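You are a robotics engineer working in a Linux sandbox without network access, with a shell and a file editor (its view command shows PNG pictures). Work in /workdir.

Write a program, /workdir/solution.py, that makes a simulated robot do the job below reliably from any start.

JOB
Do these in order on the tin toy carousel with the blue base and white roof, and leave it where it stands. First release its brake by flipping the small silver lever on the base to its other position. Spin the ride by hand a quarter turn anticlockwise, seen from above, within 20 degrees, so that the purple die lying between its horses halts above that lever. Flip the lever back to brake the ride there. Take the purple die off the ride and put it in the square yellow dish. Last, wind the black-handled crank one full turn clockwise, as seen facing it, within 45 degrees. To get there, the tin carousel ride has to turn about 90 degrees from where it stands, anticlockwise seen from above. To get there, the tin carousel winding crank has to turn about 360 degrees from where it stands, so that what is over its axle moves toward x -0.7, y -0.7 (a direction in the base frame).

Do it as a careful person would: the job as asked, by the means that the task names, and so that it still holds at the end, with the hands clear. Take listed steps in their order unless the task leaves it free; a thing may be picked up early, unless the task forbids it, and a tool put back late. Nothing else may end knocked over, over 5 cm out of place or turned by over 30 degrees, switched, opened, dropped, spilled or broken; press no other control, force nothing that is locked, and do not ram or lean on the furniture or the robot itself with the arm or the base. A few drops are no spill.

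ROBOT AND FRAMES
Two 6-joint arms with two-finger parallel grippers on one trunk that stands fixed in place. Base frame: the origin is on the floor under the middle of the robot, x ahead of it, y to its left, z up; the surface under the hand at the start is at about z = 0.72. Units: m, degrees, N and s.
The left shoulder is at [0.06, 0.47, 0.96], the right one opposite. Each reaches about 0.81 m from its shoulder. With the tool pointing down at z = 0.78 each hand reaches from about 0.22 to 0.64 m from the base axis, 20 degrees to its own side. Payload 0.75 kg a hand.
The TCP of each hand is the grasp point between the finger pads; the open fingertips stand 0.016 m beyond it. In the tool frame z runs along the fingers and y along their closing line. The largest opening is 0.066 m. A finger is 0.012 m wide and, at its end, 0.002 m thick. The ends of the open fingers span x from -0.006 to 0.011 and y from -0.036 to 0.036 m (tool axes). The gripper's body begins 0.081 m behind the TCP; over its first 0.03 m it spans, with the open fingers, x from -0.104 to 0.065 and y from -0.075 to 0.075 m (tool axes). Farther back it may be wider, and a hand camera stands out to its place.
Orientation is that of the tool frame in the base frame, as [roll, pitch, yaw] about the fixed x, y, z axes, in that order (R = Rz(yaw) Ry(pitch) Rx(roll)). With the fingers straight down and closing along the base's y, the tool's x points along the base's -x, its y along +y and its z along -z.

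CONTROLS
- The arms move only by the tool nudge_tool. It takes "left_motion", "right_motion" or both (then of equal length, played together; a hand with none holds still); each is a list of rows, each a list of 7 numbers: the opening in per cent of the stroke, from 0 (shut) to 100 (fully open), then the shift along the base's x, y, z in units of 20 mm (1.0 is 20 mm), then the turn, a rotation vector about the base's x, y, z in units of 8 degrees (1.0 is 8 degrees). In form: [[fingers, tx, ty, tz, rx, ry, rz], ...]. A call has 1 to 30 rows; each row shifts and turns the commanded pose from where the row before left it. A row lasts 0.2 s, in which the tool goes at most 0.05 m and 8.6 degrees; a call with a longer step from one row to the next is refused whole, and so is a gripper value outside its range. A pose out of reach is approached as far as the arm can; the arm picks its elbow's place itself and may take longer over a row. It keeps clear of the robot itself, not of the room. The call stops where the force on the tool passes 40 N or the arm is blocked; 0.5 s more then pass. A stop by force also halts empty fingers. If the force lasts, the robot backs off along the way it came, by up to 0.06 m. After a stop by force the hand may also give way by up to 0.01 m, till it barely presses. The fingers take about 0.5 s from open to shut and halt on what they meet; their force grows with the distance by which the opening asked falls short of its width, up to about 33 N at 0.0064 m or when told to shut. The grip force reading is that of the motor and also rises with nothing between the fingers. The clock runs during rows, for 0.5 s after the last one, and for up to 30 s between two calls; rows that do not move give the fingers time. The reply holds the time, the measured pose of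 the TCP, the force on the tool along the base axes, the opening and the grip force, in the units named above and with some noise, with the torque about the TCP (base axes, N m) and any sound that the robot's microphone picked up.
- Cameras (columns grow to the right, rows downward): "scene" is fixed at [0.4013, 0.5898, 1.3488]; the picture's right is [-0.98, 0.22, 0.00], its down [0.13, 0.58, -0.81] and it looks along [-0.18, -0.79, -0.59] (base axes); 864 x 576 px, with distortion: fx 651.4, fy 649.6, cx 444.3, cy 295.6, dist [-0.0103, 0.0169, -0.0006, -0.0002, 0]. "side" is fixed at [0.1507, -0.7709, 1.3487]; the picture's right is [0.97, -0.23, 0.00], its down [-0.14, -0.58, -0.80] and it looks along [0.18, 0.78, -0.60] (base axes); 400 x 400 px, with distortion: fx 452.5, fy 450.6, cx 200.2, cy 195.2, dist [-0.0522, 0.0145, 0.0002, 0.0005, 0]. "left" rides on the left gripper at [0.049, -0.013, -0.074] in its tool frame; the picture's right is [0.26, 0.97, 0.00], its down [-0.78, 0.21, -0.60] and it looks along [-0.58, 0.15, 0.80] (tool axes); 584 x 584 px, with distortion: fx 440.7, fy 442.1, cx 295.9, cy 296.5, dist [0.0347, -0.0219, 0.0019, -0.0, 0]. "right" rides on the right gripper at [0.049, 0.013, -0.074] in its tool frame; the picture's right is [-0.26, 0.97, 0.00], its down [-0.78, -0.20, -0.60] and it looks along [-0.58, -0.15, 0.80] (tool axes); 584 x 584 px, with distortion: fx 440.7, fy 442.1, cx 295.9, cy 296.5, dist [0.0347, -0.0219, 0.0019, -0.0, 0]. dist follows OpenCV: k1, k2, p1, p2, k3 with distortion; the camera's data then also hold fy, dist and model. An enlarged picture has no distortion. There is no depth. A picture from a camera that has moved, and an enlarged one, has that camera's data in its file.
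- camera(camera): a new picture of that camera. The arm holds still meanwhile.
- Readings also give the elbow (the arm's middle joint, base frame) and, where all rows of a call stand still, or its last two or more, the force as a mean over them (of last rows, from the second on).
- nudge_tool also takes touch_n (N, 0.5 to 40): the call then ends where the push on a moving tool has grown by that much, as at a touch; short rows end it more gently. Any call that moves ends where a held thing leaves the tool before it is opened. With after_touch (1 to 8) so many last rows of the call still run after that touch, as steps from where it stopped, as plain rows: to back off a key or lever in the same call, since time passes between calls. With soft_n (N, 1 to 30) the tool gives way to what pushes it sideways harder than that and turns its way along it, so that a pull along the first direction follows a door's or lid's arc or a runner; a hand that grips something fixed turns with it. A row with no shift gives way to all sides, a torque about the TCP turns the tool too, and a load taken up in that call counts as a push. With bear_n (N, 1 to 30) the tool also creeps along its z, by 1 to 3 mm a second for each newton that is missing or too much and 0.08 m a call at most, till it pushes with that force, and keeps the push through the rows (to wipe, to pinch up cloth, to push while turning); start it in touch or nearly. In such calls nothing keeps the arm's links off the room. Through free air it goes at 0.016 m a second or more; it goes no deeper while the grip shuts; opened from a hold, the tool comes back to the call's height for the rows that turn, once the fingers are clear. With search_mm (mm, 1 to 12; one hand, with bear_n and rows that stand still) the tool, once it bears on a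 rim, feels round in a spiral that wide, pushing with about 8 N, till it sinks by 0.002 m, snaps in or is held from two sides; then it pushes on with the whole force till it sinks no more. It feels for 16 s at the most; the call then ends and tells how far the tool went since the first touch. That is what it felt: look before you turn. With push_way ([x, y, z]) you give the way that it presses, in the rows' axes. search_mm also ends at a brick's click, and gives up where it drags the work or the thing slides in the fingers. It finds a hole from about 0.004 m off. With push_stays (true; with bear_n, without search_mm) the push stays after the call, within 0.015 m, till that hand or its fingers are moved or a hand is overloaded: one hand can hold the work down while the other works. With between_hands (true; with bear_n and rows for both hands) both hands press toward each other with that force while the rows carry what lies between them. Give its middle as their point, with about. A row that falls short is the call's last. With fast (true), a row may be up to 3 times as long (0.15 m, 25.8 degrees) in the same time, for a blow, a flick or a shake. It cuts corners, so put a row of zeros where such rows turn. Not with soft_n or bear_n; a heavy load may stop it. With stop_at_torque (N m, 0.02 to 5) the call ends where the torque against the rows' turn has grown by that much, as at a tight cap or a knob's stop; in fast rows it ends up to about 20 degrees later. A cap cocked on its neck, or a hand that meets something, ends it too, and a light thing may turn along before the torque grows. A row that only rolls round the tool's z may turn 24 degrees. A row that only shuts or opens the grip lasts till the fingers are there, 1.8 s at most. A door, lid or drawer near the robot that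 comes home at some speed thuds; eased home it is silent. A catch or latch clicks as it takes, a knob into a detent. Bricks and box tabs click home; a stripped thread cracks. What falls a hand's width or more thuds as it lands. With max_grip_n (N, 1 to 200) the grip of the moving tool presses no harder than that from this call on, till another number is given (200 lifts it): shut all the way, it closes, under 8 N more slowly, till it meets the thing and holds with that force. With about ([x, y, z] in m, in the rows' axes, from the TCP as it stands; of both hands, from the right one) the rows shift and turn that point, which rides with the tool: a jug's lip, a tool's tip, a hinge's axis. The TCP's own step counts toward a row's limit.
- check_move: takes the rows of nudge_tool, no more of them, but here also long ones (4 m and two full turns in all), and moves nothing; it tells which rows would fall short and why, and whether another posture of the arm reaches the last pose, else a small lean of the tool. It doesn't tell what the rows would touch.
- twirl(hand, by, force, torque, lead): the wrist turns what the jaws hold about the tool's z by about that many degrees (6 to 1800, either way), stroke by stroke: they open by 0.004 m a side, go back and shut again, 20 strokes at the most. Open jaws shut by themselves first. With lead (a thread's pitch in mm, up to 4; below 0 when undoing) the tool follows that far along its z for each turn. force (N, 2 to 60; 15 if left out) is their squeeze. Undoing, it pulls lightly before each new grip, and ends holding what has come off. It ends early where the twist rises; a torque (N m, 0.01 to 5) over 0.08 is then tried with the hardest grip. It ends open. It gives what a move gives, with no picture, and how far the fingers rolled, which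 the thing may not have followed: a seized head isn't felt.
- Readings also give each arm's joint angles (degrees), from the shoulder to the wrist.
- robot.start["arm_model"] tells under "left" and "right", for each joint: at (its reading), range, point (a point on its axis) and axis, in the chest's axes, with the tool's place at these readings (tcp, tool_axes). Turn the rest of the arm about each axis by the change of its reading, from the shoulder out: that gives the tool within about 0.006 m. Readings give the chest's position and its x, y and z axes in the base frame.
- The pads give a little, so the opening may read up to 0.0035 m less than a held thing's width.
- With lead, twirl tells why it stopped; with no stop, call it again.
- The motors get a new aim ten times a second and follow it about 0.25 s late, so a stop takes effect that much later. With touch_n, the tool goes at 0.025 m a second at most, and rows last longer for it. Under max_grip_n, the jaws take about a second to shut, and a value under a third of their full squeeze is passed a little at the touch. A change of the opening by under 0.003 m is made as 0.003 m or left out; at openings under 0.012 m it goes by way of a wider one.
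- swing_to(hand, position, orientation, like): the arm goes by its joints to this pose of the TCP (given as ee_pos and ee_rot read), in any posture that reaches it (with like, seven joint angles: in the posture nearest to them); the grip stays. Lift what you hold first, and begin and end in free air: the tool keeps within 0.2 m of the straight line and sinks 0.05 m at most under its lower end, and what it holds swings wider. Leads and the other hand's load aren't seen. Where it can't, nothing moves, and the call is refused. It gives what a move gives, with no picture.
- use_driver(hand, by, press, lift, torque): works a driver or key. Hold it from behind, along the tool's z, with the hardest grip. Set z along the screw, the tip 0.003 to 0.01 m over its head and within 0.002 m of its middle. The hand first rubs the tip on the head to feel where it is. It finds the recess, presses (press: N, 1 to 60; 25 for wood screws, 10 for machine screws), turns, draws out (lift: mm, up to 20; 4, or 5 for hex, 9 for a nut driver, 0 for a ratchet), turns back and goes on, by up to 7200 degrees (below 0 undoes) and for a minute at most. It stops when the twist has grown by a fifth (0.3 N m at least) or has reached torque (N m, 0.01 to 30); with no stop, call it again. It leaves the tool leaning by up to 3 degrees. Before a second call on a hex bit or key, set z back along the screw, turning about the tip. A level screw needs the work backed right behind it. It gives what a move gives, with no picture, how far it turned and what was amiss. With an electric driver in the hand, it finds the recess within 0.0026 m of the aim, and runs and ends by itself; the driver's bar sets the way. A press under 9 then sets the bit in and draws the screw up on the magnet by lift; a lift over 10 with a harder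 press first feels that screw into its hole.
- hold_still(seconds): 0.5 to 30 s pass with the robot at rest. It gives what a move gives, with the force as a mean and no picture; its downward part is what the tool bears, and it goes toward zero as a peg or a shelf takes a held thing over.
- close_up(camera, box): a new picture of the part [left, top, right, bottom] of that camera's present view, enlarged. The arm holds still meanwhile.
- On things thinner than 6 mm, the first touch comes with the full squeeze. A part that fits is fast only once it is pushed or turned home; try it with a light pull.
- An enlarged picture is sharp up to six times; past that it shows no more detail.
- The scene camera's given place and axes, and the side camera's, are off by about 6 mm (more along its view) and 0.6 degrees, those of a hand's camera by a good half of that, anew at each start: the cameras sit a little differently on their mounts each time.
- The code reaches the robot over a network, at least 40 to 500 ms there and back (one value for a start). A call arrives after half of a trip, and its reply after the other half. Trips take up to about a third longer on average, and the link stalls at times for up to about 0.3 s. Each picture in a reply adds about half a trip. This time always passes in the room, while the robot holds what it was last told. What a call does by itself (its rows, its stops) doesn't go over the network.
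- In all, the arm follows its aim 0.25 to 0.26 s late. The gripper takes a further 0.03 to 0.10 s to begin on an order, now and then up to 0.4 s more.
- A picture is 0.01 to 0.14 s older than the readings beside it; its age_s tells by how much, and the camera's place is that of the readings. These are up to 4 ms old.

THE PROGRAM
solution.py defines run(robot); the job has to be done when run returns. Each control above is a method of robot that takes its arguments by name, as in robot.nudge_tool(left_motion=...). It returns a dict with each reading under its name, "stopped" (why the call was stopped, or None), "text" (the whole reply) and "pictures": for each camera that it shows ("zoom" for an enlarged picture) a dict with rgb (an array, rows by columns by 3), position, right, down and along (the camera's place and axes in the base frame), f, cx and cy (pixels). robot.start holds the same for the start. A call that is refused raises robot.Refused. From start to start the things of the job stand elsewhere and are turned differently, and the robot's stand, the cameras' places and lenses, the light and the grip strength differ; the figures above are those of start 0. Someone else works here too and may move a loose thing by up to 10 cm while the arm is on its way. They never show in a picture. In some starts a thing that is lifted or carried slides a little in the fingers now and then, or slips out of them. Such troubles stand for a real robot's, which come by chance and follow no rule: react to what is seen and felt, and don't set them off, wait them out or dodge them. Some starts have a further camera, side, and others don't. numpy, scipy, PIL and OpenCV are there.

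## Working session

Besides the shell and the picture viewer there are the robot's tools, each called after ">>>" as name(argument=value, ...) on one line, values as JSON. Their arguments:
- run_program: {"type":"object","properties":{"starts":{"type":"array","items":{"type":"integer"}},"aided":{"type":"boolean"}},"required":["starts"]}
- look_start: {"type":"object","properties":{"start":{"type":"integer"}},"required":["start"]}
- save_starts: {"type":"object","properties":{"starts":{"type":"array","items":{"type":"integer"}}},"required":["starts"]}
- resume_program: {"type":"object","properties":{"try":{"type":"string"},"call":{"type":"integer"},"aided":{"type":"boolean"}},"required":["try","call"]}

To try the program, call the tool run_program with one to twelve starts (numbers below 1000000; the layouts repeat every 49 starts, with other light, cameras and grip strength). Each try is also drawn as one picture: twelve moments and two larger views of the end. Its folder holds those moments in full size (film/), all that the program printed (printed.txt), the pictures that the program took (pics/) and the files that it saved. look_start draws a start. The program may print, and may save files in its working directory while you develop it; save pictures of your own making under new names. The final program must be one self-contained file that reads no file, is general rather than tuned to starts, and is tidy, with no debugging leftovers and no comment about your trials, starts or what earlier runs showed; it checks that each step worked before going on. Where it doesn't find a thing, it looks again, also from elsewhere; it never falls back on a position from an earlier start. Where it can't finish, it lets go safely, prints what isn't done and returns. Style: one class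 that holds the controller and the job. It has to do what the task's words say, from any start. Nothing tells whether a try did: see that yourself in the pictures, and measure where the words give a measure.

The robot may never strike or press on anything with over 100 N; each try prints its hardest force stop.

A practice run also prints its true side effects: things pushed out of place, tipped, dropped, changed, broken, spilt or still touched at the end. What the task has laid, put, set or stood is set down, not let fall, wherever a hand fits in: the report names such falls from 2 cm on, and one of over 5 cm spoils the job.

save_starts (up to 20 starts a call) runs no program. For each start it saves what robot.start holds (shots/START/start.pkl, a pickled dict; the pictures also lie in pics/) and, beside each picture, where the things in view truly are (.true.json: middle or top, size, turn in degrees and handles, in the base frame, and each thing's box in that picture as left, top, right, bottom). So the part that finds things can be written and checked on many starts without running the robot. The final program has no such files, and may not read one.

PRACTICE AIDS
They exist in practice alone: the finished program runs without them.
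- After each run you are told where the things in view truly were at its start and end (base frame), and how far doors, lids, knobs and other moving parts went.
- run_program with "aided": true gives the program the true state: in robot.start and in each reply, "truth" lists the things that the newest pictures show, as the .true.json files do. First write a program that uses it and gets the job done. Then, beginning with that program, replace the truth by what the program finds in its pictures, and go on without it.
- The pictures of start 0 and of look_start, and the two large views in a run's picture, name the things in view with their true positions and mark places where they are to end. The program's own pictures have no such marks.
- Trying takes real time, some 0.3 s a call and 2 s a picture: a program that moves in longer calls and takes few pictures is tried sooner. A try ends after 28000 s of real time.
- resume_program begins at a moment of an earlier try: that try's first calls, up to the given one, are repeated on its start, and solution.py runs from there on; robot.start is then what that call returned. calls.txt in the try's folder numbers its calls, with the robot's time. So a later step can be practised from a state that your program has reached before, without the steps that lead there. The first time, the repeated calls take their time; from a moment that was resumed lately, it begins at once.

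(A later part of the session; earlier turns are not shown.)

```bash
cd /workdir; wc -l src/*.py; cat src/a_geometry.py src/b_vision.py
```

```text
  145 src/a_geometry.py
  174 src/b_vision.py
  144 src/c_kin.py
  435 src/d_ctrl.py
    1 src/e0.py
   24 src/e10.py
   45 src/e11.py
   22 src/e4.py
   17 src/e5.py
   21 src/e6.py
   26 src/e7.py
   12 src/e8.py
   33 src/e9.py
  442 src/f_job.py
   89 src/x_debug.py
 1630 total
"""Works a tin toy carousel: brake off, quarter turn, brake on, die into the dish, one turn of the crank.

Outline models of the things are fitted to the pictures. Each fit of a hand's picture also refines that
arm's joint offsets, so that the moves are planned for where the fingers truly are.
Lengths are in metres; joint angles are in radians, all other angles in degrees.
"""
from itertools import islice
from types import SimpleNamespace

import cv2
import numpy as np
from scipy.ndimage import map_coordinates
from scipy.spatial import ConvexHull, cKDTree
from scipy.spatial.transform import Rotation

HANDS = ("left", "right")
JOINTS = [0, 1, 3, 4, 5, 6]
STROKE, PAD_X, TIP_Z = 0.066, 0.003, 0.016
LINK_R, ROBOT_STAND = 0.04, ((-1, -1, 0), (0.185, 1, 0.83))
X, Y, Z = np.eye(3)

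# The carousel in its own frame: origin on the table under its axis, lever toward -x.
TABLE_Z = 0.72
DRUM_R, RIM_R, DECK_R, ROOF_R, COLUMN_R = 0.1234, 0.1277, 0.1142, 0.1256, 0.014
RIM_Z, DECK_Z, ROOF_Z, APEX_Z = 0.106, 0.114, 0.2362, 0.3104
HORSE_R, HORSE_AZIMUTHS, HORSE_COLOURS = 0.08, (45, 135, 225, 315), ((135, "yellow"), (225, "white"))
LEVER_PIVOT, LEVER_SWING = np.array([-0.126, 0, 0.05]), 25
CRANK_AZIMUTH, CRANK_Z, CRANK_THROW = 135, 0.055, 0.036
HANDLE_R, HANDLE_SPAN = 0.0107, (0.148, 0.192)
DIE_SIDE = 0.018
DISH_SIDE, DISH_HEIGHT, DISH_FLOOR = 0.12, 0.025, 0.003


# ---------------------------------------------------------------- geometry

def frame(position=(0, 0, 0), axes=np.eye(3)):
    pose = np.eye(4)
    pose[:3, :3], pose[:3, 3] = axes, position
    return pose


def turn(axis, degrees):
    return frame(axes=Rotation.from_rotvec(np.radians(degrees) * axis).as_matrix())


def apply(pose, points):
    return np.asarray(points) @ pose[:3, :3].T + pose[:3, 3]


def inverse(pose):
    return frame(-pose[:3, :3].T @ pose[:3, 3], pose[:3, :3].T)


def displaced(pose, step):
    """The pose shifted by step[:3] and turned about its own origin by the rotation vector step[3:6]."""
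    return frame(pose[:3, 3] + step[:3], Rotation.from_rotvec(step[3:6]).as_matrix() @ pose[:3, :3])


def step_between(start, end):
    return np.r_[end[:3, 3] - start[:3, 3], Rotation.from_matrix(end[:3, :3] @ start[:3, :3].T).as_rotvec()]


def polar(radius, azimuth, z=0.0):
    return np.array([radius * np.cos(np.radians(azimuth)), radius * np.sin(np.radians(azimuth)), z])


def azimuth_of(point):
    return np.degrees(np.arctan2(point[1], point[0]))


def wrapped(degrees, period=360):
    return (degrees + period / 2) % period - period / 2


def tool_pose(position, heading, pitch, roll=0):
    """Fingers toward the heading and pitched down; the hand's camera is on top at roll 0, below at 180."""
    return frame(position) @ turn(Z, heading) @ turn(Y, 90 + pitch) @ turn(Z, 180 + roll)


def pad_pose(point, heading, pitch, roll, depth):
    """The tool pose that has the point midway between the pads, that far behind the fingertips."""
    return tool_pose(point, heading, pitch, roll) @ frame((-PAD_X, 0, depth - TIP_Z))


def pad_point(pose, depth):
    return apply(pose, (PAD_X, 0, TIP_Z - depth))


def grid(*axes):
    return np.stack(np.meshgrid(*axes, indexing="ij"), -1).reshape(-1, len(axes))


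def box(low, high):
    return grid(*zip(low, high))


def prism(radius, bottom, top, sides, top_radius=None):
    return np.array([polar(r, 360 * (k + 0.5) / sides, z) for k in range(sides)
                     for r, z in ((radius, bottom), (top_radius or radius, top))])


def placed(pose, solids):
    return [(colour, apply(pose, corners)) for colour, corners in solids]


# ---------------------------------------------------------------- shapes: lists of (colour, convex corners)

BASE = [("blue", prism(DRUM_R, 0, 0.1013, 48)), ("yellow", prism(RIM_R, 0.1013, RIM_Z, 48)),
        ("red", prism(DECK_R, 0.108, DECK_Z, 48)), (None, prism(COLUMN_R, DECK_Z, ROOF_Z, 12))]
RIDE = [("red", prism(ROOF_R, ROOF_Z, 0.2518, 12)), ("white", prism(0.1203, 0.2518, APEX_Z, 12, 0.011))]
HORSE = [("not red", prism(0.02, DECK_Z, 0.12, 16)), (None, box((-0.008, -0.03, 0.122), (0.008, 0.022, 0.185)))]
RIDE += [part for azimuth in HORSE_AZIMUTHS for part in placed(turn(Z, azimuth) @ frame(HORSE_R * X), HORSE)]
LEVER = [("not blue", box((-0.0275, -0.005, -0.0025), (0, 0.005, 0.0025)))]
DIE = [("purple", box([-DIE_SIDE / 2] * 3, [DIE_SIDE / 2] * 3))]
DISH = [("yellow", box((-DISH_SIDE / 2, -DISH_SIDE / 2, 0), (DISH_SIDE / 2, DISH_SIDE / 2, DISH_HEIGHT)))]
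CRANK = [("brown", apply(frame(-CRANK_THROW * Z) @ turn(Y, 90), prism(HANDLE_R, *HANDLE_SPAN, 16))),
         (None, box((0.143, -0.005, -CRANK_THROW), (0.152, 0.005, 0.005))),
         (None, apply(turn(Y, 90), prism(0.007, DRUM_R, 0.148, 8)))]


def lever_frame(angle):
    """The lever points along -x of this frame; it is raised at positive angles."""
    return frame(LEVER_PIVOT) @ turn(Y, angle)


def crank_frame(angle):
    """The axle points out along x of this frame; the handle hangs at 0 and the angle counts clockwise."""
    return turn(Z, CRANK_AZIMUTH) @ frame(CRANK_Z * Z) @ turn(X, -angle)


def carousel(lever, ride, crank):
    return BASE + placed(turn(Z, ride), RIDE) + placed(lever_frame(lever), LEVER) + placed(crank_frame(crank), CRANK)


def unlit(solids):
    """The solids as things that only hide others."""
    return [(None, corners) for _, corners in solids]


def fingers(width, margin=0.0):
    tip = grid((-0.001 - margin, 0.0086 + margin), (-0.0002 - margin, 0.0018 + margin), [0.016 + margin])
    root = grid((-0.022 - 2 * margin, 0.022 + 4 * margin), (0.0054 - margin, 0.0274 + margin), [-0.047])
    return [("dark", (np.r_[tip, root] + width / 2 * Y) * [1, side, 1]) for side in (1, -1)]


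# ---------------------------------------------------------------- pictures

def make_view(picture):
    """A picture without distortion, with one map for each colour that an outline can have."""
    matrix = np.array([[picture["f"], 0, picture["cx"]], [0, picture.get("fy", picture["f"]), picture["cy"]], [0, 0, 1]])
    rgb = np.ascontiguousarray(picture["rgb"])
    if "dist" in picture:
        lookup = cv2.initUndistortRectifyMap(matrix, np.array(picture["dist"], float), None, matrix,
                                             rgb.shape[1::-1], cv2.CV_32FC1)
        rgb = cv2.remap(rgb, *lookup, cv2.INTER_LINEAR, borderMode=cv2.BORDER_REPLICATE)
    smooth = cv2.GaussianBlur(rgb.astype(np.float32), (0, 0), 0.8)
    r, g, b = cv2.split(smooth)
    top, low = smooth.max(2) + 15, smooth.min(2)

    def ramp(value, start, end):
        return np.clip((value - start) / (end - start), 0, 1)

    maps = {"red": ramp((r - np.maximum(g, b)) / top, 0.15, 0.5),
            "yellow": ramp((np.minimum(r, g) - b) / top, 0.15, 0.5),
            "blue": ramp(np.minimum(b - r, 2.5 * (b - g)) / top, 0.1, 0.45),
            "purple": ramp(np.minimum(1.8 * (r - g), b - g) / top, 0.05, 0.35),
            "brown": ramp((r - g) / top, -0.12, 0.1),
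            "white": ramp(2 * low - top, 0, 120),
            "dark": np.clip(1.6 - np.log(top / 35) - 2.5 * (top - 15 - low) / top, 0, 1.5)}
    maps.update({"not red": 1 - maps["red"], "not blue": 1 - maps["blue"]})
    axes = Rotation.from_matrix(np.c_[picture["right"], picture["down"], picture["along"]]).as_matrix()
    return SimpleNamespace(rgb=rgb, maps=maps, pose=frame(picture["position"], axes), covers=[],
                           focal=np.diag(matrix)[:2], centre=matrix[:2, 2], size=np.array(rgb.shape[1::-1]))


def project(view, points):
    """Pixels of points in the camera's frame."""
    return points[..., :2] / np.maximum(points[..., 2:], 1e-4) * view.focal + view.centre


def sample(image, pixels):
    return map_coordinates(image, [pixels[..., 1], pixels[..., 0]], order=1, mode="nearest")


def hidden(points, hulls):
    """Which points in the camera's frame lie behind one of the hulls."""
    result = np.zeros(len(points), bool)
    end = 1 - 0.003 / np.linalg.norm(points, axis=1)
    for hull in hulls:
        slope = points @ hull.equations[:, :3].T
        crossing = -hull.equations[:, 3] / np.where(slope == 0, 1e-12, slope)
        result |= np.where(slope < 0, crossing, 0).max(1) < np.minimum(np.where(slope > 0, crossing, 1).min(1), end)
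    return result


def outlines(view, solids, spacing=7):
    """Visible outline points of each coloured solid (camera frame), some pixels apart, with outward normals."""
    hulls = [ConvexHull(corners) for _, corners in solids + view.covers]
    for index, (colour, corners) in enumerate(solids):
        if colour is None:
            continue
        hull = hulls[index]
        front = hull.equations[:, 3] > 0
        face, side = np.nonzero(front[:, None] & ~front[hull.neighbors])
        first, second = hull.simplices[face, (side + 1) % 3], hull.simplices[face, (side + 2) % 3]
        length = np.linalg.norm(project(view, corners[first]) - project(view, corners[second]), axis=1)
        counts = np.clip(np.round(length / spacing), 1, 30).astype(int)
        share = np.concatenate([[]] + [(np.arange(n) + 0.5) / n for n in counts])
        mix = np.zeros((len(share), len(corners)))
        first, second = np.repeat(first, counts), np.repeat(second, counts)
        mix[np.arange(len(share)), first], mix[np.arange(len(share)), second] = 1 - share, share
        points = mix @ corners
        pixels = project(view, points)
        seen = (points[:, 2] > 0.02) & (pixels > 5).all(1) & (pixels < view.size - 6).all(1)
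        seen &= ~hidden(points, hulls[:index] + hulls[index + 1:])
        if seen.any():
            planes = np.cross(corners[first[seen]], corners[second[seen]])
            normals = planes[:, :2] * -np.sign(planes @ corners.mean(0))[:, None]
            yield SimpleNamespace(index=index, colour=colour, mix=mix[seen], points=points[seen], pixels=pixels[seen],
                                  normals=normals / np.linalg.norm(normals, axis=1, keepdims=True))


def find_edges(view, solids, reach):
    """The outlines, each point with the pixel where its colour ends, looked for within reach pixels."""
    edges = list(outlines(view, solids))
    steps = np.arange(-reach - 4.0, reach + 5)
    for edge in edges:
        profile = sample(view.maps[edge.colour], edge.pixels[:, None] + steps[:, None] * edge.normals[:, None])
        windows = np.lib.stride_tricks.sliding_window_view(profile, 9, axis=1)
        contrast = windows[..., :4].mean(2) - windows[..., 5:].mean(2)
        best = np.argmax(contrast * (1 - 0.3 * np.abs(steps[4:-4]) / reach), 1)
        rows = np.arange(len(best))
        window = windows[rows, best]
        inner, outer = window[:, :2].mean(1, keepdims=True), window[:, -2:].mean(1, keepdims=True)
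        shift = steps[4:-4][best] - 4.5 + np.clip((window - outer) / np.maximum(inner - outer, 1e-3), 0, 1).sum(1)
        edge.pixels, edge.found = edge.pixels + shift[:, None] * edge.normals, contrast[rows, best] > 0.35
    return edges


def fit(view, build, guess, prior, covariance, reaches):
    """Fits the values of build(values), a list of solids in the camera's frame, to the picture's edges."""
    def misses(values):
        solids = build(values)
        return np.concatenate([[]] + [((project(view, e.mix @ solids[e.index][1]) - e.pixels) * e.normals).sum(1)
                                      for e in edges])

    values, belief = np.array(guess, float), np.linalg.inv(covariance)
    for reach in reaches:
        edges = find_edges(view, build(values), reach)
        found = np.concatenate([[]] + [edge.found for edge in edges])
        scale = max(1, reach / 5)
        miss = misses(values)
        slopes = np.array([(misses(values + step) - miss) / 1e-5 for step in 1e-5 * np.eye(len(values))]).T
        for _ in range(5):
            weights = found / (9 * (scale ** 2 + miss ** 2))
            information = slopes.T @ (slopes * weights[:, None])
            values -= np.linalg.solve(information + belief, slopes.T @ (weights * miss) + belief @ (values - prior))
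            miss = misses(values)
    hits = found * (np.abs(miss) < 2)
    return SimpleNamespace(values=values, information=information, points=len(hits), hits=hits.sum(),
                           match=hits.sum() / max(1, len(hits)), scatter=np.abs(miss) @ hits / max(1, hits.sum()))


def shift_scores(view, solids, shifts, gap, spacing=14):
    """How well the outlines meet their colours' edges, to gap pixels, for each shift (camera frame)."""
    total, count, blurred = np.zeros(len(shifts)), 0, {}
    for edge in outlines(view, solids, spacing):
        if edge.colour not in blurred:
            blurred[edge.colour] = cv2.GaussianBlur(view.maps[edge.colour], (0, 0), gap / 2)
        pixels = project(view, edge.points + shifts[:, None])
        inner, outer = (sample(blurred[edge.colour], pixels + side * gap * edge.normals) for side in (-1, 1))
        total += (inner - outer).clip(-0.3, 0.8).sum(1)
        count += len(edge.points)
    return total / max(count, 8)


def scan(view, build, values, gap=3):
    """The outline's score for each of the values; build(value) gives solids in the frame of the view's pose."""
    return np.array([shift_scores(view, placed(inverse(view.pose), build(value)), np.zeros((1, 3)), gap, 5)[0]
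                     for value in values])


def in_sight(view, points, solids=()):
    """The pixels of those points that the picture shows, in front of the solids."""
    points = apply(inverse(view.pose), points)
    hulls = [ConvexHull(corners) for _, corners in placed(inverse(view.pose), solids) + view.covers]
    pixels = project(view, points)
    return pixels[(points[:, 2] > 0.02) & (pixels > 3).all(1) & (pixels < view.size - 4).all(1) & ~hidden(points, hulls)]


def spot(view, shape, height, allowed, others):
    """The pose of a square thing that lies flat at that height and at an allowed place, or None."""
    colour, corners = shape[0]
    to_camera = inverse(view.pose)

    def pose(values):
        return frame(values[:3]) @ turn(Z, values[3])

    def build(values):
        return placed(to_camera @ pose(values), shape) + covers

    covers = placed(to_camera, unlit(others))
    mask = cv2.morphologyEx(np.uint8(view.maps[colour] > 0.5), cv2.MORPH_CLOSE, np.ones((5, 5), np.uint8))
    _, _, blobs, centres = cv2.connectedComponentsWithStats(mask)
    fits = []
    for blob in 1 + np.argsort(-blobs[1:, cv2.CC_STAT_AREA])[:20]:
        ray = view.pose[:3, :3] @ np.r_[(centres[blob] - view.centre) / view.focal, 1]
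        depth = (height + corners[:, 2].mean() - view.pose[2, 3]) / min(ray[2], -1e-3)
        point = np.r_[(view.pose[:3, 3] + depth * ray)[:2], height]
        if depth < 0.03 or not allowed(point):
            continue
        area = ConvexHull(project(view, apply(to_camera, corners + point))).volume
        if 0.25 < blobs[blob, cv2.CC_STAT_AREA] / area < 1.6:
            spread = np.diag(np.array([np.ptp(corners[:, 0]), np.ptp(corners[:, 0]), 0.002, 60]) ** 2)
            reaches = [int(np.clip(share * np.sqrt(area), 3, 40)) for share in (0.3, 0.2, 0.1, 0.05)]
            fits += [fit(view, build, np.r_[point, yaw], np.r_[point, yaw], spread, reaches) for yaw in (0, 22, 45, 67)]
    fits = [result for result in fits if result.match > 0.45 and result.hits >= 4]
    return pose(max(fits, key=lambda result: result.match * (1 - 0.2 * result.scatter)).values) if fits else None
```

```bash
cd /workdir; cat src/c_kin.py src/d_ctrl.py
```

```text
# ---------------------------------------------------------------- kinematics

def make_arm(start, hand):
    model = start["arm_model"][hand]
    chest = frame(start["chest position"], Rotation.from_matrix(np.array(start["chest axes"]).T).as_matrix())
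    axes = np.array(model["axis"])[JOINTS] @ chest[:3, :3].T
    axes /= np.linalg.norm(axes, axis=1, keepdims=True)
    tool = chest @ frame(model["tcp"], Rotation.from_matrix(np.array(model["tool_axes"]).T).as_matrix())
    return SimpleNamespace(hand=hand, zero=np.radians(model["at"])[JOINTS], limits=np.radians(model["range"])[JOINTS],
                           points=apply(chest, np.array(model["point"])[JOINTS]), axes=axes, tool=tool,
                           cross=np.array([np.cross(np.eye(3), axis) for axis in axes]))


def chain(arm, joints):
    """The tool's pose, and a point on each joint's axis and that axis."""
    angles = (joints - arm.zero)[:, None, None]
    turns = np.eye(3) + np.sin(angles) * arm.cross + (1 - np.cos(angles)) * (arm.cross @ arm.cross)
    rotation, shift, points, axes = np.eye(3), np.zeros(3), [], []
    for point, axis, joint_turn in zip(arm.points, arm.axes, turns):
        points.append(rotation @ point + shift)
        axes.append(rotation @ axis)
        rotation = rotation @ joint_turn
        shift = points[-1] - rotation @ point
    return frame(shift, rotation) @ arm.tool, np.array(points), np.array(axes)


def forward(arm, joints):
    return chain(arm, joints)[0]


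def solve(arm, pose, seed):
    """The joints near the seed that give the pose, or None."""
    joints, weights = np.array(seed, float), np.repeat([1, 0.2], 3)
    for _ in range(40):
        tool, points, axes = chain(arm, joints)
        error = step_between(tool, pose) * weights
        if np.linalg.norm(error) < 2e-5:
            inside = (joints > arm.limits[:, 0] + 0.02).all() and (joints < arm.limits[:, 1] - 0.02).all()
            return joints if inside else None
        slopes = np.c_[np.cross(axes, tool[:3, 3] - points), axes].T * weights[:, None]
        step = slopes.T @ np.linalg.solve(slopes @ slopes.T + 1e-6 * np.eye(6), error)
        joints += step * min(1, 0.3 / np.abs(step).max())
    return None


def straight(start, end, spacing=0.01):
    """Poses along the straight line from start (left out) to end."""
    step = step_between(start, end)
    count = int(max(np.linalg.norm(step[:3]), 0.2 * np.linalg.norm(step[3:])) / spacing) + 1
    return [displaced(start, step * k / count) for k in range(1, count + 1)]


def track(arm, poses, joints):
    """Joints that follow the poses from the given ones on without a jump, or None."""
    path = [joints]
    for pose in poses:
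        path.append(solve(arm, pose, path[-1]))
        if path[-1] is None or np.abs(path[-1] - path[-2]).max() > 0.35:
            return None
    return path[1:]


def postures(arm, pose):
    """The sets of joints, elbow up, that give the pose: one for each way of bending the wrist."""
    wrist = apply(pose @ inverse(arm.tool), arm.points[4])
    joints = np.array([np.radians(azimuth_of(wrist - arm.points[1])) * arm.axes[0, 2], 0.3, 1.7, 0, 0, 0])
    for _ in range(8):
        _, points, axes = chain(arm, joints)
        slopes = np.cross(axes[:3], points[4] - points[:3]).T
        joints[:3] += np.linalg.lstsq(slopes, wrist - points[4], rcond=None)[0].clip(-0.5, 0.5)
    if np.linalg.norm(wrist - points[4]) > 0.002:
        return []
    bend = np.arccos(np.clip(forward(arm, joints)[:3, 2] @ pose[:3, 2], -1, 1))
    found = []
    for way in (1, -1):
        seed = np.r_[joints[:3], 0, way * bend, 0]
        for joint, tool_axis in ((3, 2), (5, 0)):
            tool, _, axes = chain(arm, seed)
            seed[joint] = signed_angle(tool[:3, tool_axis], pose[:3, tool_axis], axes[joint])
        found.append(solve(arm, pose, seed))
    return [joints for joints in found if joints is not None]


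def signed_angle(first, second, axis):
    return np.arctan2(np.cross(first, second) @ axis, first @ second - (first @ axis) * (second @ axis))


# ---------------------------------------------------------------- clearance

def shell(low, high, spacing=0.012):
    """Points on the faces of a box."""
    points = grid(*[np.linspace(a, b, int((b - a) / spacing) + 2) for a, b in zip(low, high)])
    return points[(np.isclose(points, low) | np.isclose(points, high)).any(1)]


HAND_BODY = np.r_[shell((-0.025, -0.075, -0.105), (0.025, 0.075, -0.078)),
                  shell((-0.104, -0.025, -0.125), (-0.025, 0.025, -0.085)),
                  shell((0.025, -0.03, -0.1), (0.066, 0.03, -0.07)),
                  shell((-0.04, -0.035, -0.2), (0.03, 0.035, -0.105), 0.02)]


def finger_points(width):
    """Points on the edges of both fingers."""
    back = np.linspace(0, 0.094, 20)
    xs = [np.interp(back, (0, 0.063), ends) for ends in ((-0.004, -0.028), (0.003, 0), (0.01, 0.028))]
    ys = [width / 2 + np.interp(back, (0, 0.063), ends) for ends in ((0, 0), (0.002, 0.0274))]
    return np.concatenate([np.c_[x, side * y, 0.016 - back] for x in xs for y in ys for side in (1, -1)])


def link_points(arm, joints):
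    """Points along the middle of the arm from above the elbow to the wrist."""
    points = chain(arm, joints)[1]
    return np.r_[np.linspace(points[1], points[2], 4)[2:], np.linspace(points[2], points[4], 12)]


def box_distance(points, low, high):
    beyond = np.maximum(np.array(low) - points, points - np.array(high))
    return np.linalg.norm(beyond.clip(0), axis=-1) + beyond.max(-1).clip(None, 0)


def carousel_distance(points, crank):
    """Distances from the drum, the column, the roof and the crank; points in the carousel's frame."""
    section = np.c_[np.hypot(points[:, 0], points[:, 1]), points[:, 2]]
    cone = np.maximum((section - (ROOF_R, 0.2518)) @ (0.46, 0.89), box_distance(section, (-1, ROOF_Z), (ROOF_R, 0.32)))
    parts = [box_distance(section, (-1, -1), (DRUM_R, RIM_Z)), box_distance(section, (-1, 0.1), (RIM_R, RIM_Z)),
             box_distance(section, (-1, 0), (DECK_R, DECK_Z)), box_distance(section, (-1, 0), (COLUMN_R, ROOF_Z)), cone]
    if crank is not None:
        local = apply(inverse(crank_frame(crank)), points)
        parts += [box_distance(local, corners.min(0), corners.max(0)) for _, corners in CRANK]
    return np.min(parts, 0)


def horse_distance(points, ride):
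    """Distances from the horses with their feet and poles; points in the carousel's frame."""
    parts = []
    for azimuth in HORSE_AZIMUTHS:
        local = apply(inverse(turn(Z, ride + azimuth) @ frame(HORSE_R * X)), points)
        section = np.c_[np.hypot(local[:, 0], local[:, 1]), local[:, 2]]
        parts += [box_distance(section, (-1, 0), (0.02, 0.12)), box_distance(section, (-1, 0), (0.002, ROOF_Z)),
                  box_distance(local, (-0.009, -0.021, 0), (0.009, 0.025, 0.168)),
                  box_distance(local, (-0.007, -0.036, 0.168), (0.007, -0.008, 0.193))]
    return np.min(parts, 0)


class Unfinished(Exception):
    """A try at a step has failed."""


class CarouselJob:
    """The controller of both arms and the job. Poses are in the carousel's frame unless said otherwise."""

    PARK = np.radians([10, -25, 105, 0, 100, 10])
    LEADS = np.radians([[-0.1, -1.8, -0.9, -0.2, -0.1, -0.2], [0.1, 0.0, 0.0, 0.2, 0.1, 0.2]])
    LEARNING = np.array([0.3, 0.9, 0.7, 0.15, 0.25, 0.15])
    STIFFNESS = np.array([150, 150, 150, 90, 90, 90])
    YAW, RIDE, CRANK = 3, 4, 5

    def __init__(self, robot):
        self.robot = robot
        self.arms = {hand: make_arm(robot.start, hand) for hand in HANDS}
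        self.left, self.right = self.arms.values()
        self.fixed_cameras = [name for name in ("scene", "side") if name in robot.start["pictures"]]
        self.read(robot.start)
        # The estimate: the carousel's x, y, z and yaw, the angles of its ride and its crank,
        # then for each arm six joint offsets and the seat of its camera.
        self.state = np.zeros(30)
        arm_spread = np.r_[np.radians([1.2, 1, 1, 3, 2, 3.5]), [0.004] * 3, [0.006] * 3]
        self.covariance = np.diag(np.r_[0, 0, 0.003, 0, 3, 3, arm_spread, arm_spread] ** 2)
        self.lever, self.die, self.dish = -LEVER_SWING, None, None
        self.located, self.setbacks, self.random = False, 0, np.random.default_rng(0)
        for index, arm in enumerate(self.arms.values()):
            arm.offsets, arm.seat = slice(6 + 12 * index, 12 + 12 * index), slice(12 + 12 * index, 18 + 12 * index)
            arm.home, arm.command, arm.opening, arm.leads = arm.joints, arm.joints, arm.width, self.LEADS.copy()
            arm.other, arm.way_out, arm.parked, arm.calibrated = self.arms[HANDS[1 - index]], [], False, False
            arm.view = make_view(robot.start["pictures"][arm.hand])
            self.seat_camera(arm)

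    @property
    def ride(self):
        return self.state[self.RIDE]

    @property
    def crank(self):
        return self.state[self.CRANK]

    def toy(self, state=None):
        """The carousel's frame in the base frame."""
        x, y, z, yaw = (self.state if state is None else state)[:4]
        return frame((x, y, TABLE_Z + z)) @ turn(Z, yaw)

    def solids(self):
        return carousel(self.lever, self.ride, self.crank)

    def doubt(self, shift=0.0, yaw=0.0, ride=0.0, crank=0.0):
        """Widens the estimate's spread, after something may have moved."""
        self.covariance[:6, :6] += np.diag(np.array([shift, shift, 0, yaw, ride, crank]) ** 2)

    # ------------------------------------------------------------ moving

    def read(self, reply):
        self.reply = reply
        for hand, arm in self.arms.items():
            arm.joints = np.radians(reply[f"{hand}_joint angles"])[JOINTS]
            axes = Rotation.from_euler("xyz", reply[f"{hand}_ee_rot"], degrees=True).as_matrix()
            self.refine_joints(arm, frame(reply[f"{hand}_ee_pos"], axes), 0.005)
            arm.width = reply[f"{hand}_gripper_width"]

    @staticmethod
    def refine_joints(arm, reading, limit):
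        """The tool's pose is read more finely than the joints are."""
        arm.reading, finer = reading, solve(arm, reading, arm.joints)
        if finer is not None and np.abs(finer - arm.joints).max() < limit:
            arm.joints = finer

    def true_joints(self, arm):
        return arm.joints + self.state[arm.offsets]

    def tool(self, arm):
        """Where the tool truly is."""
        return inverse(self.toy()) @ forward(arm, self.true_joints(arm))

    def send(self, arm, commands, pause=2, **options):
        """Plays a list of motor commands, split into rows that the robot takes. Tells whether all of them ran."""
        rows = []
        for command in commands:
            start, poses = arm.command, [forward(arm, arm.command)]
            size = step_between(poses[0], forward(arm, command))
            count = int(max(np.linalg.norm(size[:3]) / 0.04, np.linalg.norm(size[3:]) / 0.13)) + 1
            poses += [forward(arm, start + (command - start) * k / count) for k in range(1, count + 1)]
            rows += [step_between(a, b) / np.repeat([0.02, np.radians(8)], 3) for a, b in zip(poses, poses[1:])]
            arm.command = command
        percent = float(np.clip(100 * arm.opening / STROKE, 0, 100))
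        rows = [[percent, *row.tolist()] for row in rows + [np.zeros(6)] * pause]
        for first in range(0, len(rows), 30):
            self.read(self.robot.nudge_tool(**{f"{arm.hand}_motion": rows[first:first + 30]}, **options))
            if self.reply["stopped"]:
                arm.command = arm.joints
                return False
        return True

    def grip(self, arm, opening, force=200):
        arm.opening = opening
        self.send(arm, [], pause=5, max_grip_n=force)

    def follow(self, arm, poses, pushes=None):
        """Goes through the poses, pushing with the given forces. Tells whether it got through.

        Each motor is led by as much as friction and weight hold it back; free moves refine these leads.
        """
        path = track(arm, [self.toy() @ pose for pose in poses], self.true_joints(arm))
        if path is None:
            raise Unfinished(f"the {arm.hand} arm can't reach")
        commands, here, lead, way = [], arm.joints, np.clip(arm.command - arm.joints, *arm.leads), np.zeros(6)
        for index, joints in enumerate(path):
            step = joints - self.state[arm.offsets] - here
            moving = np.abs(step) > 0.001
            here, way = here + moving * step, np.where(moving, np.sign(step), way)
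            lead = np.where(moving, np.where(way > 0, arm.leads[1], arm.leads[0]), lead)
            commands.append(here + lead)
            if pushes is not None:
                tool, points, axes = chain(arm, joints)
                commands[-1] += np.cross(axes, tool[:3, 3] - points) @ self.toy()[:3, :3] @ pushes[index] / self.STIFFNESS
        done = self.send(arm, commands)
        if done and pushes is None:
            change = self.LEARNING * np.clip(here - arm.joints, -0.03, 0.03)
            arm.leads += change * np.array([way < 0, way > 0]) + 0.4 * change * np.array([way > 0, way < 0])
            arm.leads = np.sort(np.clip(arm.leads, self.LEADS - 0.03, self.LEADS + 0.03), axis=0)
        return done

    def glide(self, arm, pose, tolerance=0.002, spacing=0.01):
        """Moves the tool along a straight line and corrects what is left of the way."""
        for poses in [straight(self.tool(arm), pose, spacing)] + [[pose]] * 3:
            if not self.follow(arm, poses):
                raise Unfinished(f"the {arm.hand} hand was stopped")
            error = step_between(self.tool(arm), pose)
            distance = np.linalg.norm(error[:3])
            if distance < tolerance and np.linalg.norm(error[3:]) < 0.01 + 5 * tolerance:
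                return
        if distance > tolerance + 0.004:
            raise Unfinished(f"the {arm.hand} hand is held back")

    def swing(self, arm, joints):
        """Goes by the joints to true joint positions."""
        start = self.true_joints(arm)
        count = int(np.abs(joints - start).max() / 1.2) + 1
        lead = np.where(joints > start, arm.leads[1], arm.leads[0])
        arm.parked = False
        for stop in np.linspace(start, joints, count + 1)[1:]:
            command = stop - self.state[arm.offsets] + lead
            pose = forward(arm, command)
            self.read(self.robot.swing_to(
                hand=arm.hand, position=pose[:3, 3].tolist(), like=np.insert(np.degrees(command), 2, 0).tolist(),
                orientation=Rotation.from_matrix(pose[:3, :3]).as_euler("xyz", degrees=True).tolist()))
            if self.reply["stopped"] or np.abs(command - arm.joints)[:3].max() > 0.12:
                arm.command = arm.joints
                raise Unfinished(f"the {arm.hand} arm was stopped on its way")
            arm.command = command

    # ------------------------------------------------------------ planning

    def surroundings(self, arm, crank=True):
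< truncated lines 302-304 >
...(self.tool(other), np.r_[HAND_BODY, finger_points(other.opening)]))
        links = cKDTree(apply(inverse(toy), link_points(other, self.true_joints(other))))

        def distances(points):
            return np.min([points[:, 2], box_distance(apply(toy, points), *ROBOT_STAND),
                           carousel_distance(points, self.crank if crank else None), horse_distance(points, self.ride),
                           hand.query(points, distance_upper_bound=0.1)[0] - 0.025,
                           links.query(points, distance_upper_bound=0.15)[0] - 0.06], 0)

        return distances

    @staticmethod
    def hand_room(distances, poses, opening):
        """The least distances of the hand's body and of its fingers from the surroundings."""
        return [distances(np.concatenate([apply(pose, points) for pose in poses])).min()
                for points in (HAND_BODY, finger_points(opening))]

    def link_room(self, arm, distances, joints):
        return distances(apply(inverse(self.toy()), link_points(arm, joints))).min() - LINK_R

    def travel(self, arm, goal):
        """Swings to true joint positions, by way of up to two others where the direct way isn't clear."""
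        start, distances = self.true_joints(arm), self.surroundings(arm)

        def room(joints):
            pose = inverse(self.toy()) @ forward(arm, joints)
            return min(self.link_room(arm, distances, joints), *self.hand_room(distances, [pose], arm.opening))

        def clear(first, second):
            return all(room(joints) >= min([0.04] + [gap - 0.003 + 0.04 * np.abs(joints - end).max() for end, gap in ends])
                       for joints in np.linspace(first, second, int(np.abs(second - first).max() / 0.08) + 3)[1:-1])

        ends = [(joints, room(joints)) for joints in (start, goal)]
        for attempt in range(300):
            shares = [(), (0.5,), (0.15,), (0.85,), (0.15, 0.85)][attempt and 1 + (attempt - 1) % 4]
            size = min(1, 0.25 + attempt / 40)
            stops = [start + (goal - start) * share + size * self.random.normal((0, -0.4, 0.1, 0, 0, 0), 0.2)
                     for share in shares] + [goal]
            inside = all((arm.limits[:, 0] < stop).all() and (stop < arm.limits[:, 1]).all() for stop in stops)
            if inside and all(clear(first, second) for first, second in zip([start] + stops, stops)):
                for stop in stops:
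                    self.swing(arm, stop)
                return
        raise Unfinished(f"there is no clear way for the {arm.hand} arm")

    def choose(self, arm, plans):
        """The best of some plans that the arm can carry out, with the joints at its first pose, or None.

        A plan has a list of tool poses and a merit, in metres of clearance. Stretched or straight joints
        and long swings count against it; after setbacks chance has a say, so that other plans get tried.
        """
        best, distances = None, self.surroundings(arm)
        for plan in plans:
            plan.merit += self.random.normal(0, 0.0004 * self.setbacks)
        for plan in sorted(plans, key=lambda plan: -plan.merit):
            if best and plan.merit < best.score + 0.002:
                break
            poses = [self.toy() @ pose for ends in zip(plan.poses, plan.poses[1:]) for pose in straight(*ends, 0.025)]
            for joints in postures(arm, self.toy() @ plan.poses[0]):
                path = track(arm, poses, joints)
                if path is None:
                    continue
                path = np.array([joints] + path)
                slack = np.min([path - arm.limits[:, 0], arm.limits[:, 1] - path])
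                score = plan.merit - (0.04 * max(0, 0.45 - np.abs(path[:, 4]).min()) + 0.04 * max(0, 0.25 - slack)
                                      + 0.02 * max(0, 0.9 - path[:, 2].min())
                                      + 0.0004 * np.abs(joints - self.true_joints(arm)).sum())
                if ((not best or score > best.score)
                        and min(self.link_room(arm, distances, joints) for joints in path[::2]) > 0.01):
                    best = SimpleNamespace(**vars(plan), score=score, joints=joints)
        return best

    def begin(self, arm, plan):
        """Takes the hand to a plan's first pose."""
        if plan is None:
            raise Unfinished(f"the {arm.hand} hand finds no way to its work")
        if plan.opening != arm.opening:
            self.grip(arm, plan.opening)
        self.travel(arm, plan.joints)

    def back_out(self, arm):
        """Leaves a tight place by the way that was noted on going in."""
        while arm.way_out:
            try:
                self.follow(arm, straight(self.tool(arm), arm.way_out.pop(0), 0.012))
            except Unfinished:
                continue

    def park(self, arm):
        self.back_out(arm)
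        if not arm.parked:
            (self.travel if self.located else self.swing)(arm, self.PARK)
            arm.parked = True

    def face(self, arm, target, distance, azimuths, elevations, marks=None):
        """Brings the hand's camera to look at a point, with the marks in sight if it can. Tells whether it got there."""
        aim = frame(arm.mount[:3, 3], Rotation.align_vectors([arm.mount[:3, :3] @ (0, -0.22, 1)], [Z])[0].as_matrix())
        marks, distances, plans = [target] if marks is None else marks, self.surroundings(arm), []
        for azimuth, elevation, roll in grid(azimuths, elevations, range(0, 360, 45)):
            pose = tool_pose(target, azimuth + 180, elevation, roll) @ frame(-distance * Z) @ inverse(aim)
            room = min(self.hand_room(distances, [pose], arm.opening))
            view = SimpleNamespace(pose=pose @ arm.mount, covers=self.covers(arm, 0.006), focal=1.25 * arm.view.focal,
                                   centre=arm.view.centre, size=arm.view.size)
            if room > 0.025:
                merit = 0.2 * min(room, 0.05) + 0.1 * len(in_sight(view, marks)) / len(marks)
                plans.append(SimpleNamespace(poses=[pose], merit=merit))
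        plan = self.choose(arm, plans)
        if plan:
            self.travel(arm, plan.joints)
        return plan is not None

    # ------------------------------------------------------------ seeing

    def mount(self, arm, state):
        return displaced(arm.mount, state[arm.seat])

    def covers(self, arm, margin):
        """The fingers in the frame of the hand's camera."""
        return placed(inverse(self.mount(arm, self.state)), fingers(arm.width, margin))

    def camera_pose(self, arm, state):
        return inverse(self.toy(state)) @ forward(arm, arm.joints + state[arm.offsets]) @ self.mount(arm, state)

    def seat_camera(self, arm):
        """Finds from the fingers' outlines where the camera sits on the hand."""
        arm.mount = inverse(arm.reading) @ arm.view.pose

        def build(seat):
            return placed(inverse(frame(seat) @ arm.mount), fingers(arm.width))

        span = np.linspace(-0.009, 0.009, 13)
        seats = grid(span, span, span[::2])
        guess = seats[np.argmax(shift_scores(arm.view, build(np.zeros(3)), -seats @ arm.mount[:3, :3], 5))]
        result = fit(arm.view, build, guess, np.zeros(3), 0.004 ** 2 * np.eye(3), (12, 8, 5))
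        if result.match > 0.4:
            index = np.arange(3) + arm.seat.start
            self.state[index] = result.values
            self.covariance[index, index] = 0.0007 ** 2

    def take_view(self, camera):
        view = make_view(self.robot.camera(camera=camera)["pictures"][camera])
        if camera in self.arms:
            arm = self.arms[camera]
            self.refine_joints(arm, view.pose @ inverse(arm.mount), 0.02)
            view.pose, view.covers = self.camera_pose(arm, self.state), self.covers(arm, 0.002)
        else:
            view.pose = inverse(self.toy()) @ view.pose
        return view

    def sight(self, arm, state):
        """The camera's pose, and how that pose and the angles of ride and crank change with the estimate."""
        pose = self.camera_pose(arm, state)
        slopes = np.array([step_between(pose, self.camera_pose(arm, state + step)) / 1e-5
                           for step in 1e-5 * np.eye(len(state))]).T
        return pose, np.r_[slopes, np.eye(len(state))[[self.RIDE, self.CRANK]]]

    def look(self, arm):
        """Fits the carousel to a new picture of the hand's camera and refines the estimate with it."""
        view = self.take_view(arm.hand)
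        self.doubt(0.0005, 0.15, 0.1, 0.1)
        self.covariance[arm.offsets, arm.offsets] += 0.002 ** 2 * np.eye(6)
        noise = np.diag(np.repeat([0.0004, 0.0015, 0.7], [3, 3, 2]) ** 2)
        pose, slopes = self.sight(arm, self.state)
        spread = 2 * slopes @ self.covariance @ slopes.T + 9 * noise

        def build(values):
            solids = carousel(self.lever, self.ride + values[6], self.crank + values[7])
            return placed(inverse(displaced(pose, values)), solids)

        span = np.linspace(-1, 1, 13) * min(0.045, 2 * np.sqrt(np.diag(spread)[:3].max()))
        shifts = grid(span, span, span[::2])
        shift = shifts[np.argmax(shift_scores(view, build(np.zeros(8)), shifts, 6))]
        result = fit(view, build, np.r_[-pose[:3, :3] @ shift, np.zeros(5)], np.zeros(8), spread, (30, 20, 12, 8, 5))
        view.result = result
        if result.points < 30:
            return view
        if result.match < 0.45:
            self.located = False
            raise Unfinished("the carousel isn't where it was")
        seen = displaced(pose, result.values)
        error = np.linalg.inv(result.information + np.diag([1.0] * 6 + [1e-4] * 2)) + noise
        state = self.state
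        for _ in range(3):
            pose, slopes = self.sight(arm, state)
            gain = self.covariance @ slopes.T @ np.linalg.inv(slopes @ self.covariance @ slopes.T + error)
            miss = np.r_[step_between(pose, seen), result.values[6:]]
            miss[:6] += slopes[:6] @ (state - self.state)
            state = self.state + gain @ miss
        self.state, self.covariance = state, self.covariance - gain @ slopes @ self.covariance
        view.pose = self.camera_pose(arm, state)
        return view

    def search(self, view):
        """Looks for the carousel all over a picture and takes its place from there. Tells whether it is found."""
        to_camera = inverse(self.toy() @ view.pose)
        span = np.linspace(-0.1, 0.1, 21)
        shifts, fits = grid(span, span, [0, ], [0]), []

        def build(values):
            return placed(to_camera @ self.toy(values), self.solids())

        def refit(guess, reaches):
            return fit(view, build, guess, guess, np.diag(np.array([0.03, 0.03, 0.005, 3]) ** 2), reaches)

        for middle in grid((0.42, 0.62), (-0.2, 0, 0.2), [0], [self.state[self.YAW]]):
            scores = shift_scores(view, build(middle), shifts[:, :3] @ to_camera[:3, :3].T, 6)
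            fits.append((scores.max(), middle + shifts[np.argmax(scores)]))
        best = max((refit(guess, (16, 10, 6)) for _, guess in sorted(fits, key=lambda pair: -pair[0])[:3]),
                   key=lambda result: result.hits * result.match)
        turns = np.arange(-40, 41, 4)
        scores = scan(view, lambda yaw: placed(view.pose, build(best.values + (0, 0, 0, yaw))), turns)
        best = refit(best.values + (0, 0, 0, turns[np.argmax(scores - 0.0005 * np.abs(turns))]), (6, 4))
        view.result = best
        if best.match < 0.5 or best.hits < 60:
            return False
        self.state[[0, 1, self.YAW]] = best.values[[0, 1, 3]]
        self.doubt(0.012, 3)
        return True

    def locate(self):
        """Finds the carousel with a fixed camera, or else with a hand's camera from high above."""
        for arm in self.arms.values():
            self.park(arm)
        for camera in self.fixed_cameras + list(HANDS):
            if camera in self.arms:
                self.swing(self.arms[camera], self.arms[camera].home)
            found = self.search(self.take_view(camera))
            if camera in self.arms:
                self.park(self.arms[camera])
            if found:
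                self.located, self.left.calibrated, self.right.calibrated = True, False, False
                return
        raise Unfinished("the carousel isn't to be seen")

    def survey(self, arm):
        """Looks at the whole carousel from the front and reads off its lever, its ride and its crank."""
        self.back_out(arm)
        if not self.located:
            self.locate()
        self.park(arm.other)
        if not self.holds_die(arm) and arm.opening < STROKE:
            self.grip(arm, STROKE)
        marks = [polar(0.155, 180, 0.03), polar(0.155, 180, 0.07), polar(0.195, CRANK_AZIMUTH, 0.01)] * 3
        marks += [polar(0.1, azimuth, z) for azimuth in (120, 180, 240) for z in (0.11, 0.17)] + [polar(0.12, 180, 0.25)]
        azimuths = (150, 165, 180) if arm is self.left else (175, 190, 205)
        if not self.face(arm, polar(0.08, 165, 0.09), 0.34, azimuths, (20, 30), marks):
            raise Unfinished(f"the {arm.hand} hand gets no view of the carousel")
        self.read_parts(self.look(arm))
        arm.calibrated = True
        return self.look(arm)

    def read_parts(self, view):
        """Tries all the positions of the lever, the crank and the ride against a picture."""
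        behind = unlit(BASE)
        levers = (-LEVER_SWING, LEVER_SWING)
        view.lever_scores = lever_scores = scan(view, lambda angle: placed(lever_frame(angle), LEVER) + behind, levers, 2)
        cranks = self.crank + np.arange(-180, 180, 6)
        view.crank_scores = crank_scores = scan(view, lambda angle: placed(crank_frame(angle), CRANK) + behind, cranks)
        if lever_scores.max() < 0.2 or np.ptp(lever_scores) < 0.1 or crank_scores.max() < 0.35:
            raise Unfinished("the lever or the crank isn't to be seen")
        self.lever = levers[np.argmax(lever_scores)]
        rides = self.ride + np.arange(-45, 45, 3)
        view.ride_scores = scan(view, lambda angle: placed(turn(Z, angle), RIDE) + behind, rides)
        rides = rides[np.argmax(view.ride_scores)] + np.array([0, 90, -90, 180])
        flank, quarters = grid([HORSE_R], np.linspace(-0.012, 0.012, 5), (0.152, 0.158)), np.array([4.0, 0, 0, 0])
        for index, ride in enumerate(rides):
            for azimuth, colour in HORSE_COLOURS:
                if abs(wrapped(ride + azimuth - azimuth_of(view.pose[:3, 3]))) < 85:
                    pixels = in_sight(view, apply(turn(Z, ride + azimuth), flank))
                    quarters[index] += (sample(view.maps[colour], pixels) - 0.3).sum()
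        view.quarter_scores = quarters
        for index, angle, step in ((self.RIDE, rides[np.argmax(quarters)], 3), (self.CRANK, cranks[np.argmax(crank_scores)], 6)):
            if abs(angle - self.state[index]) > 1.5 * step:
                self.state[index] = angle
                self.covariance[index, index] += (2 * step) ** 2
```

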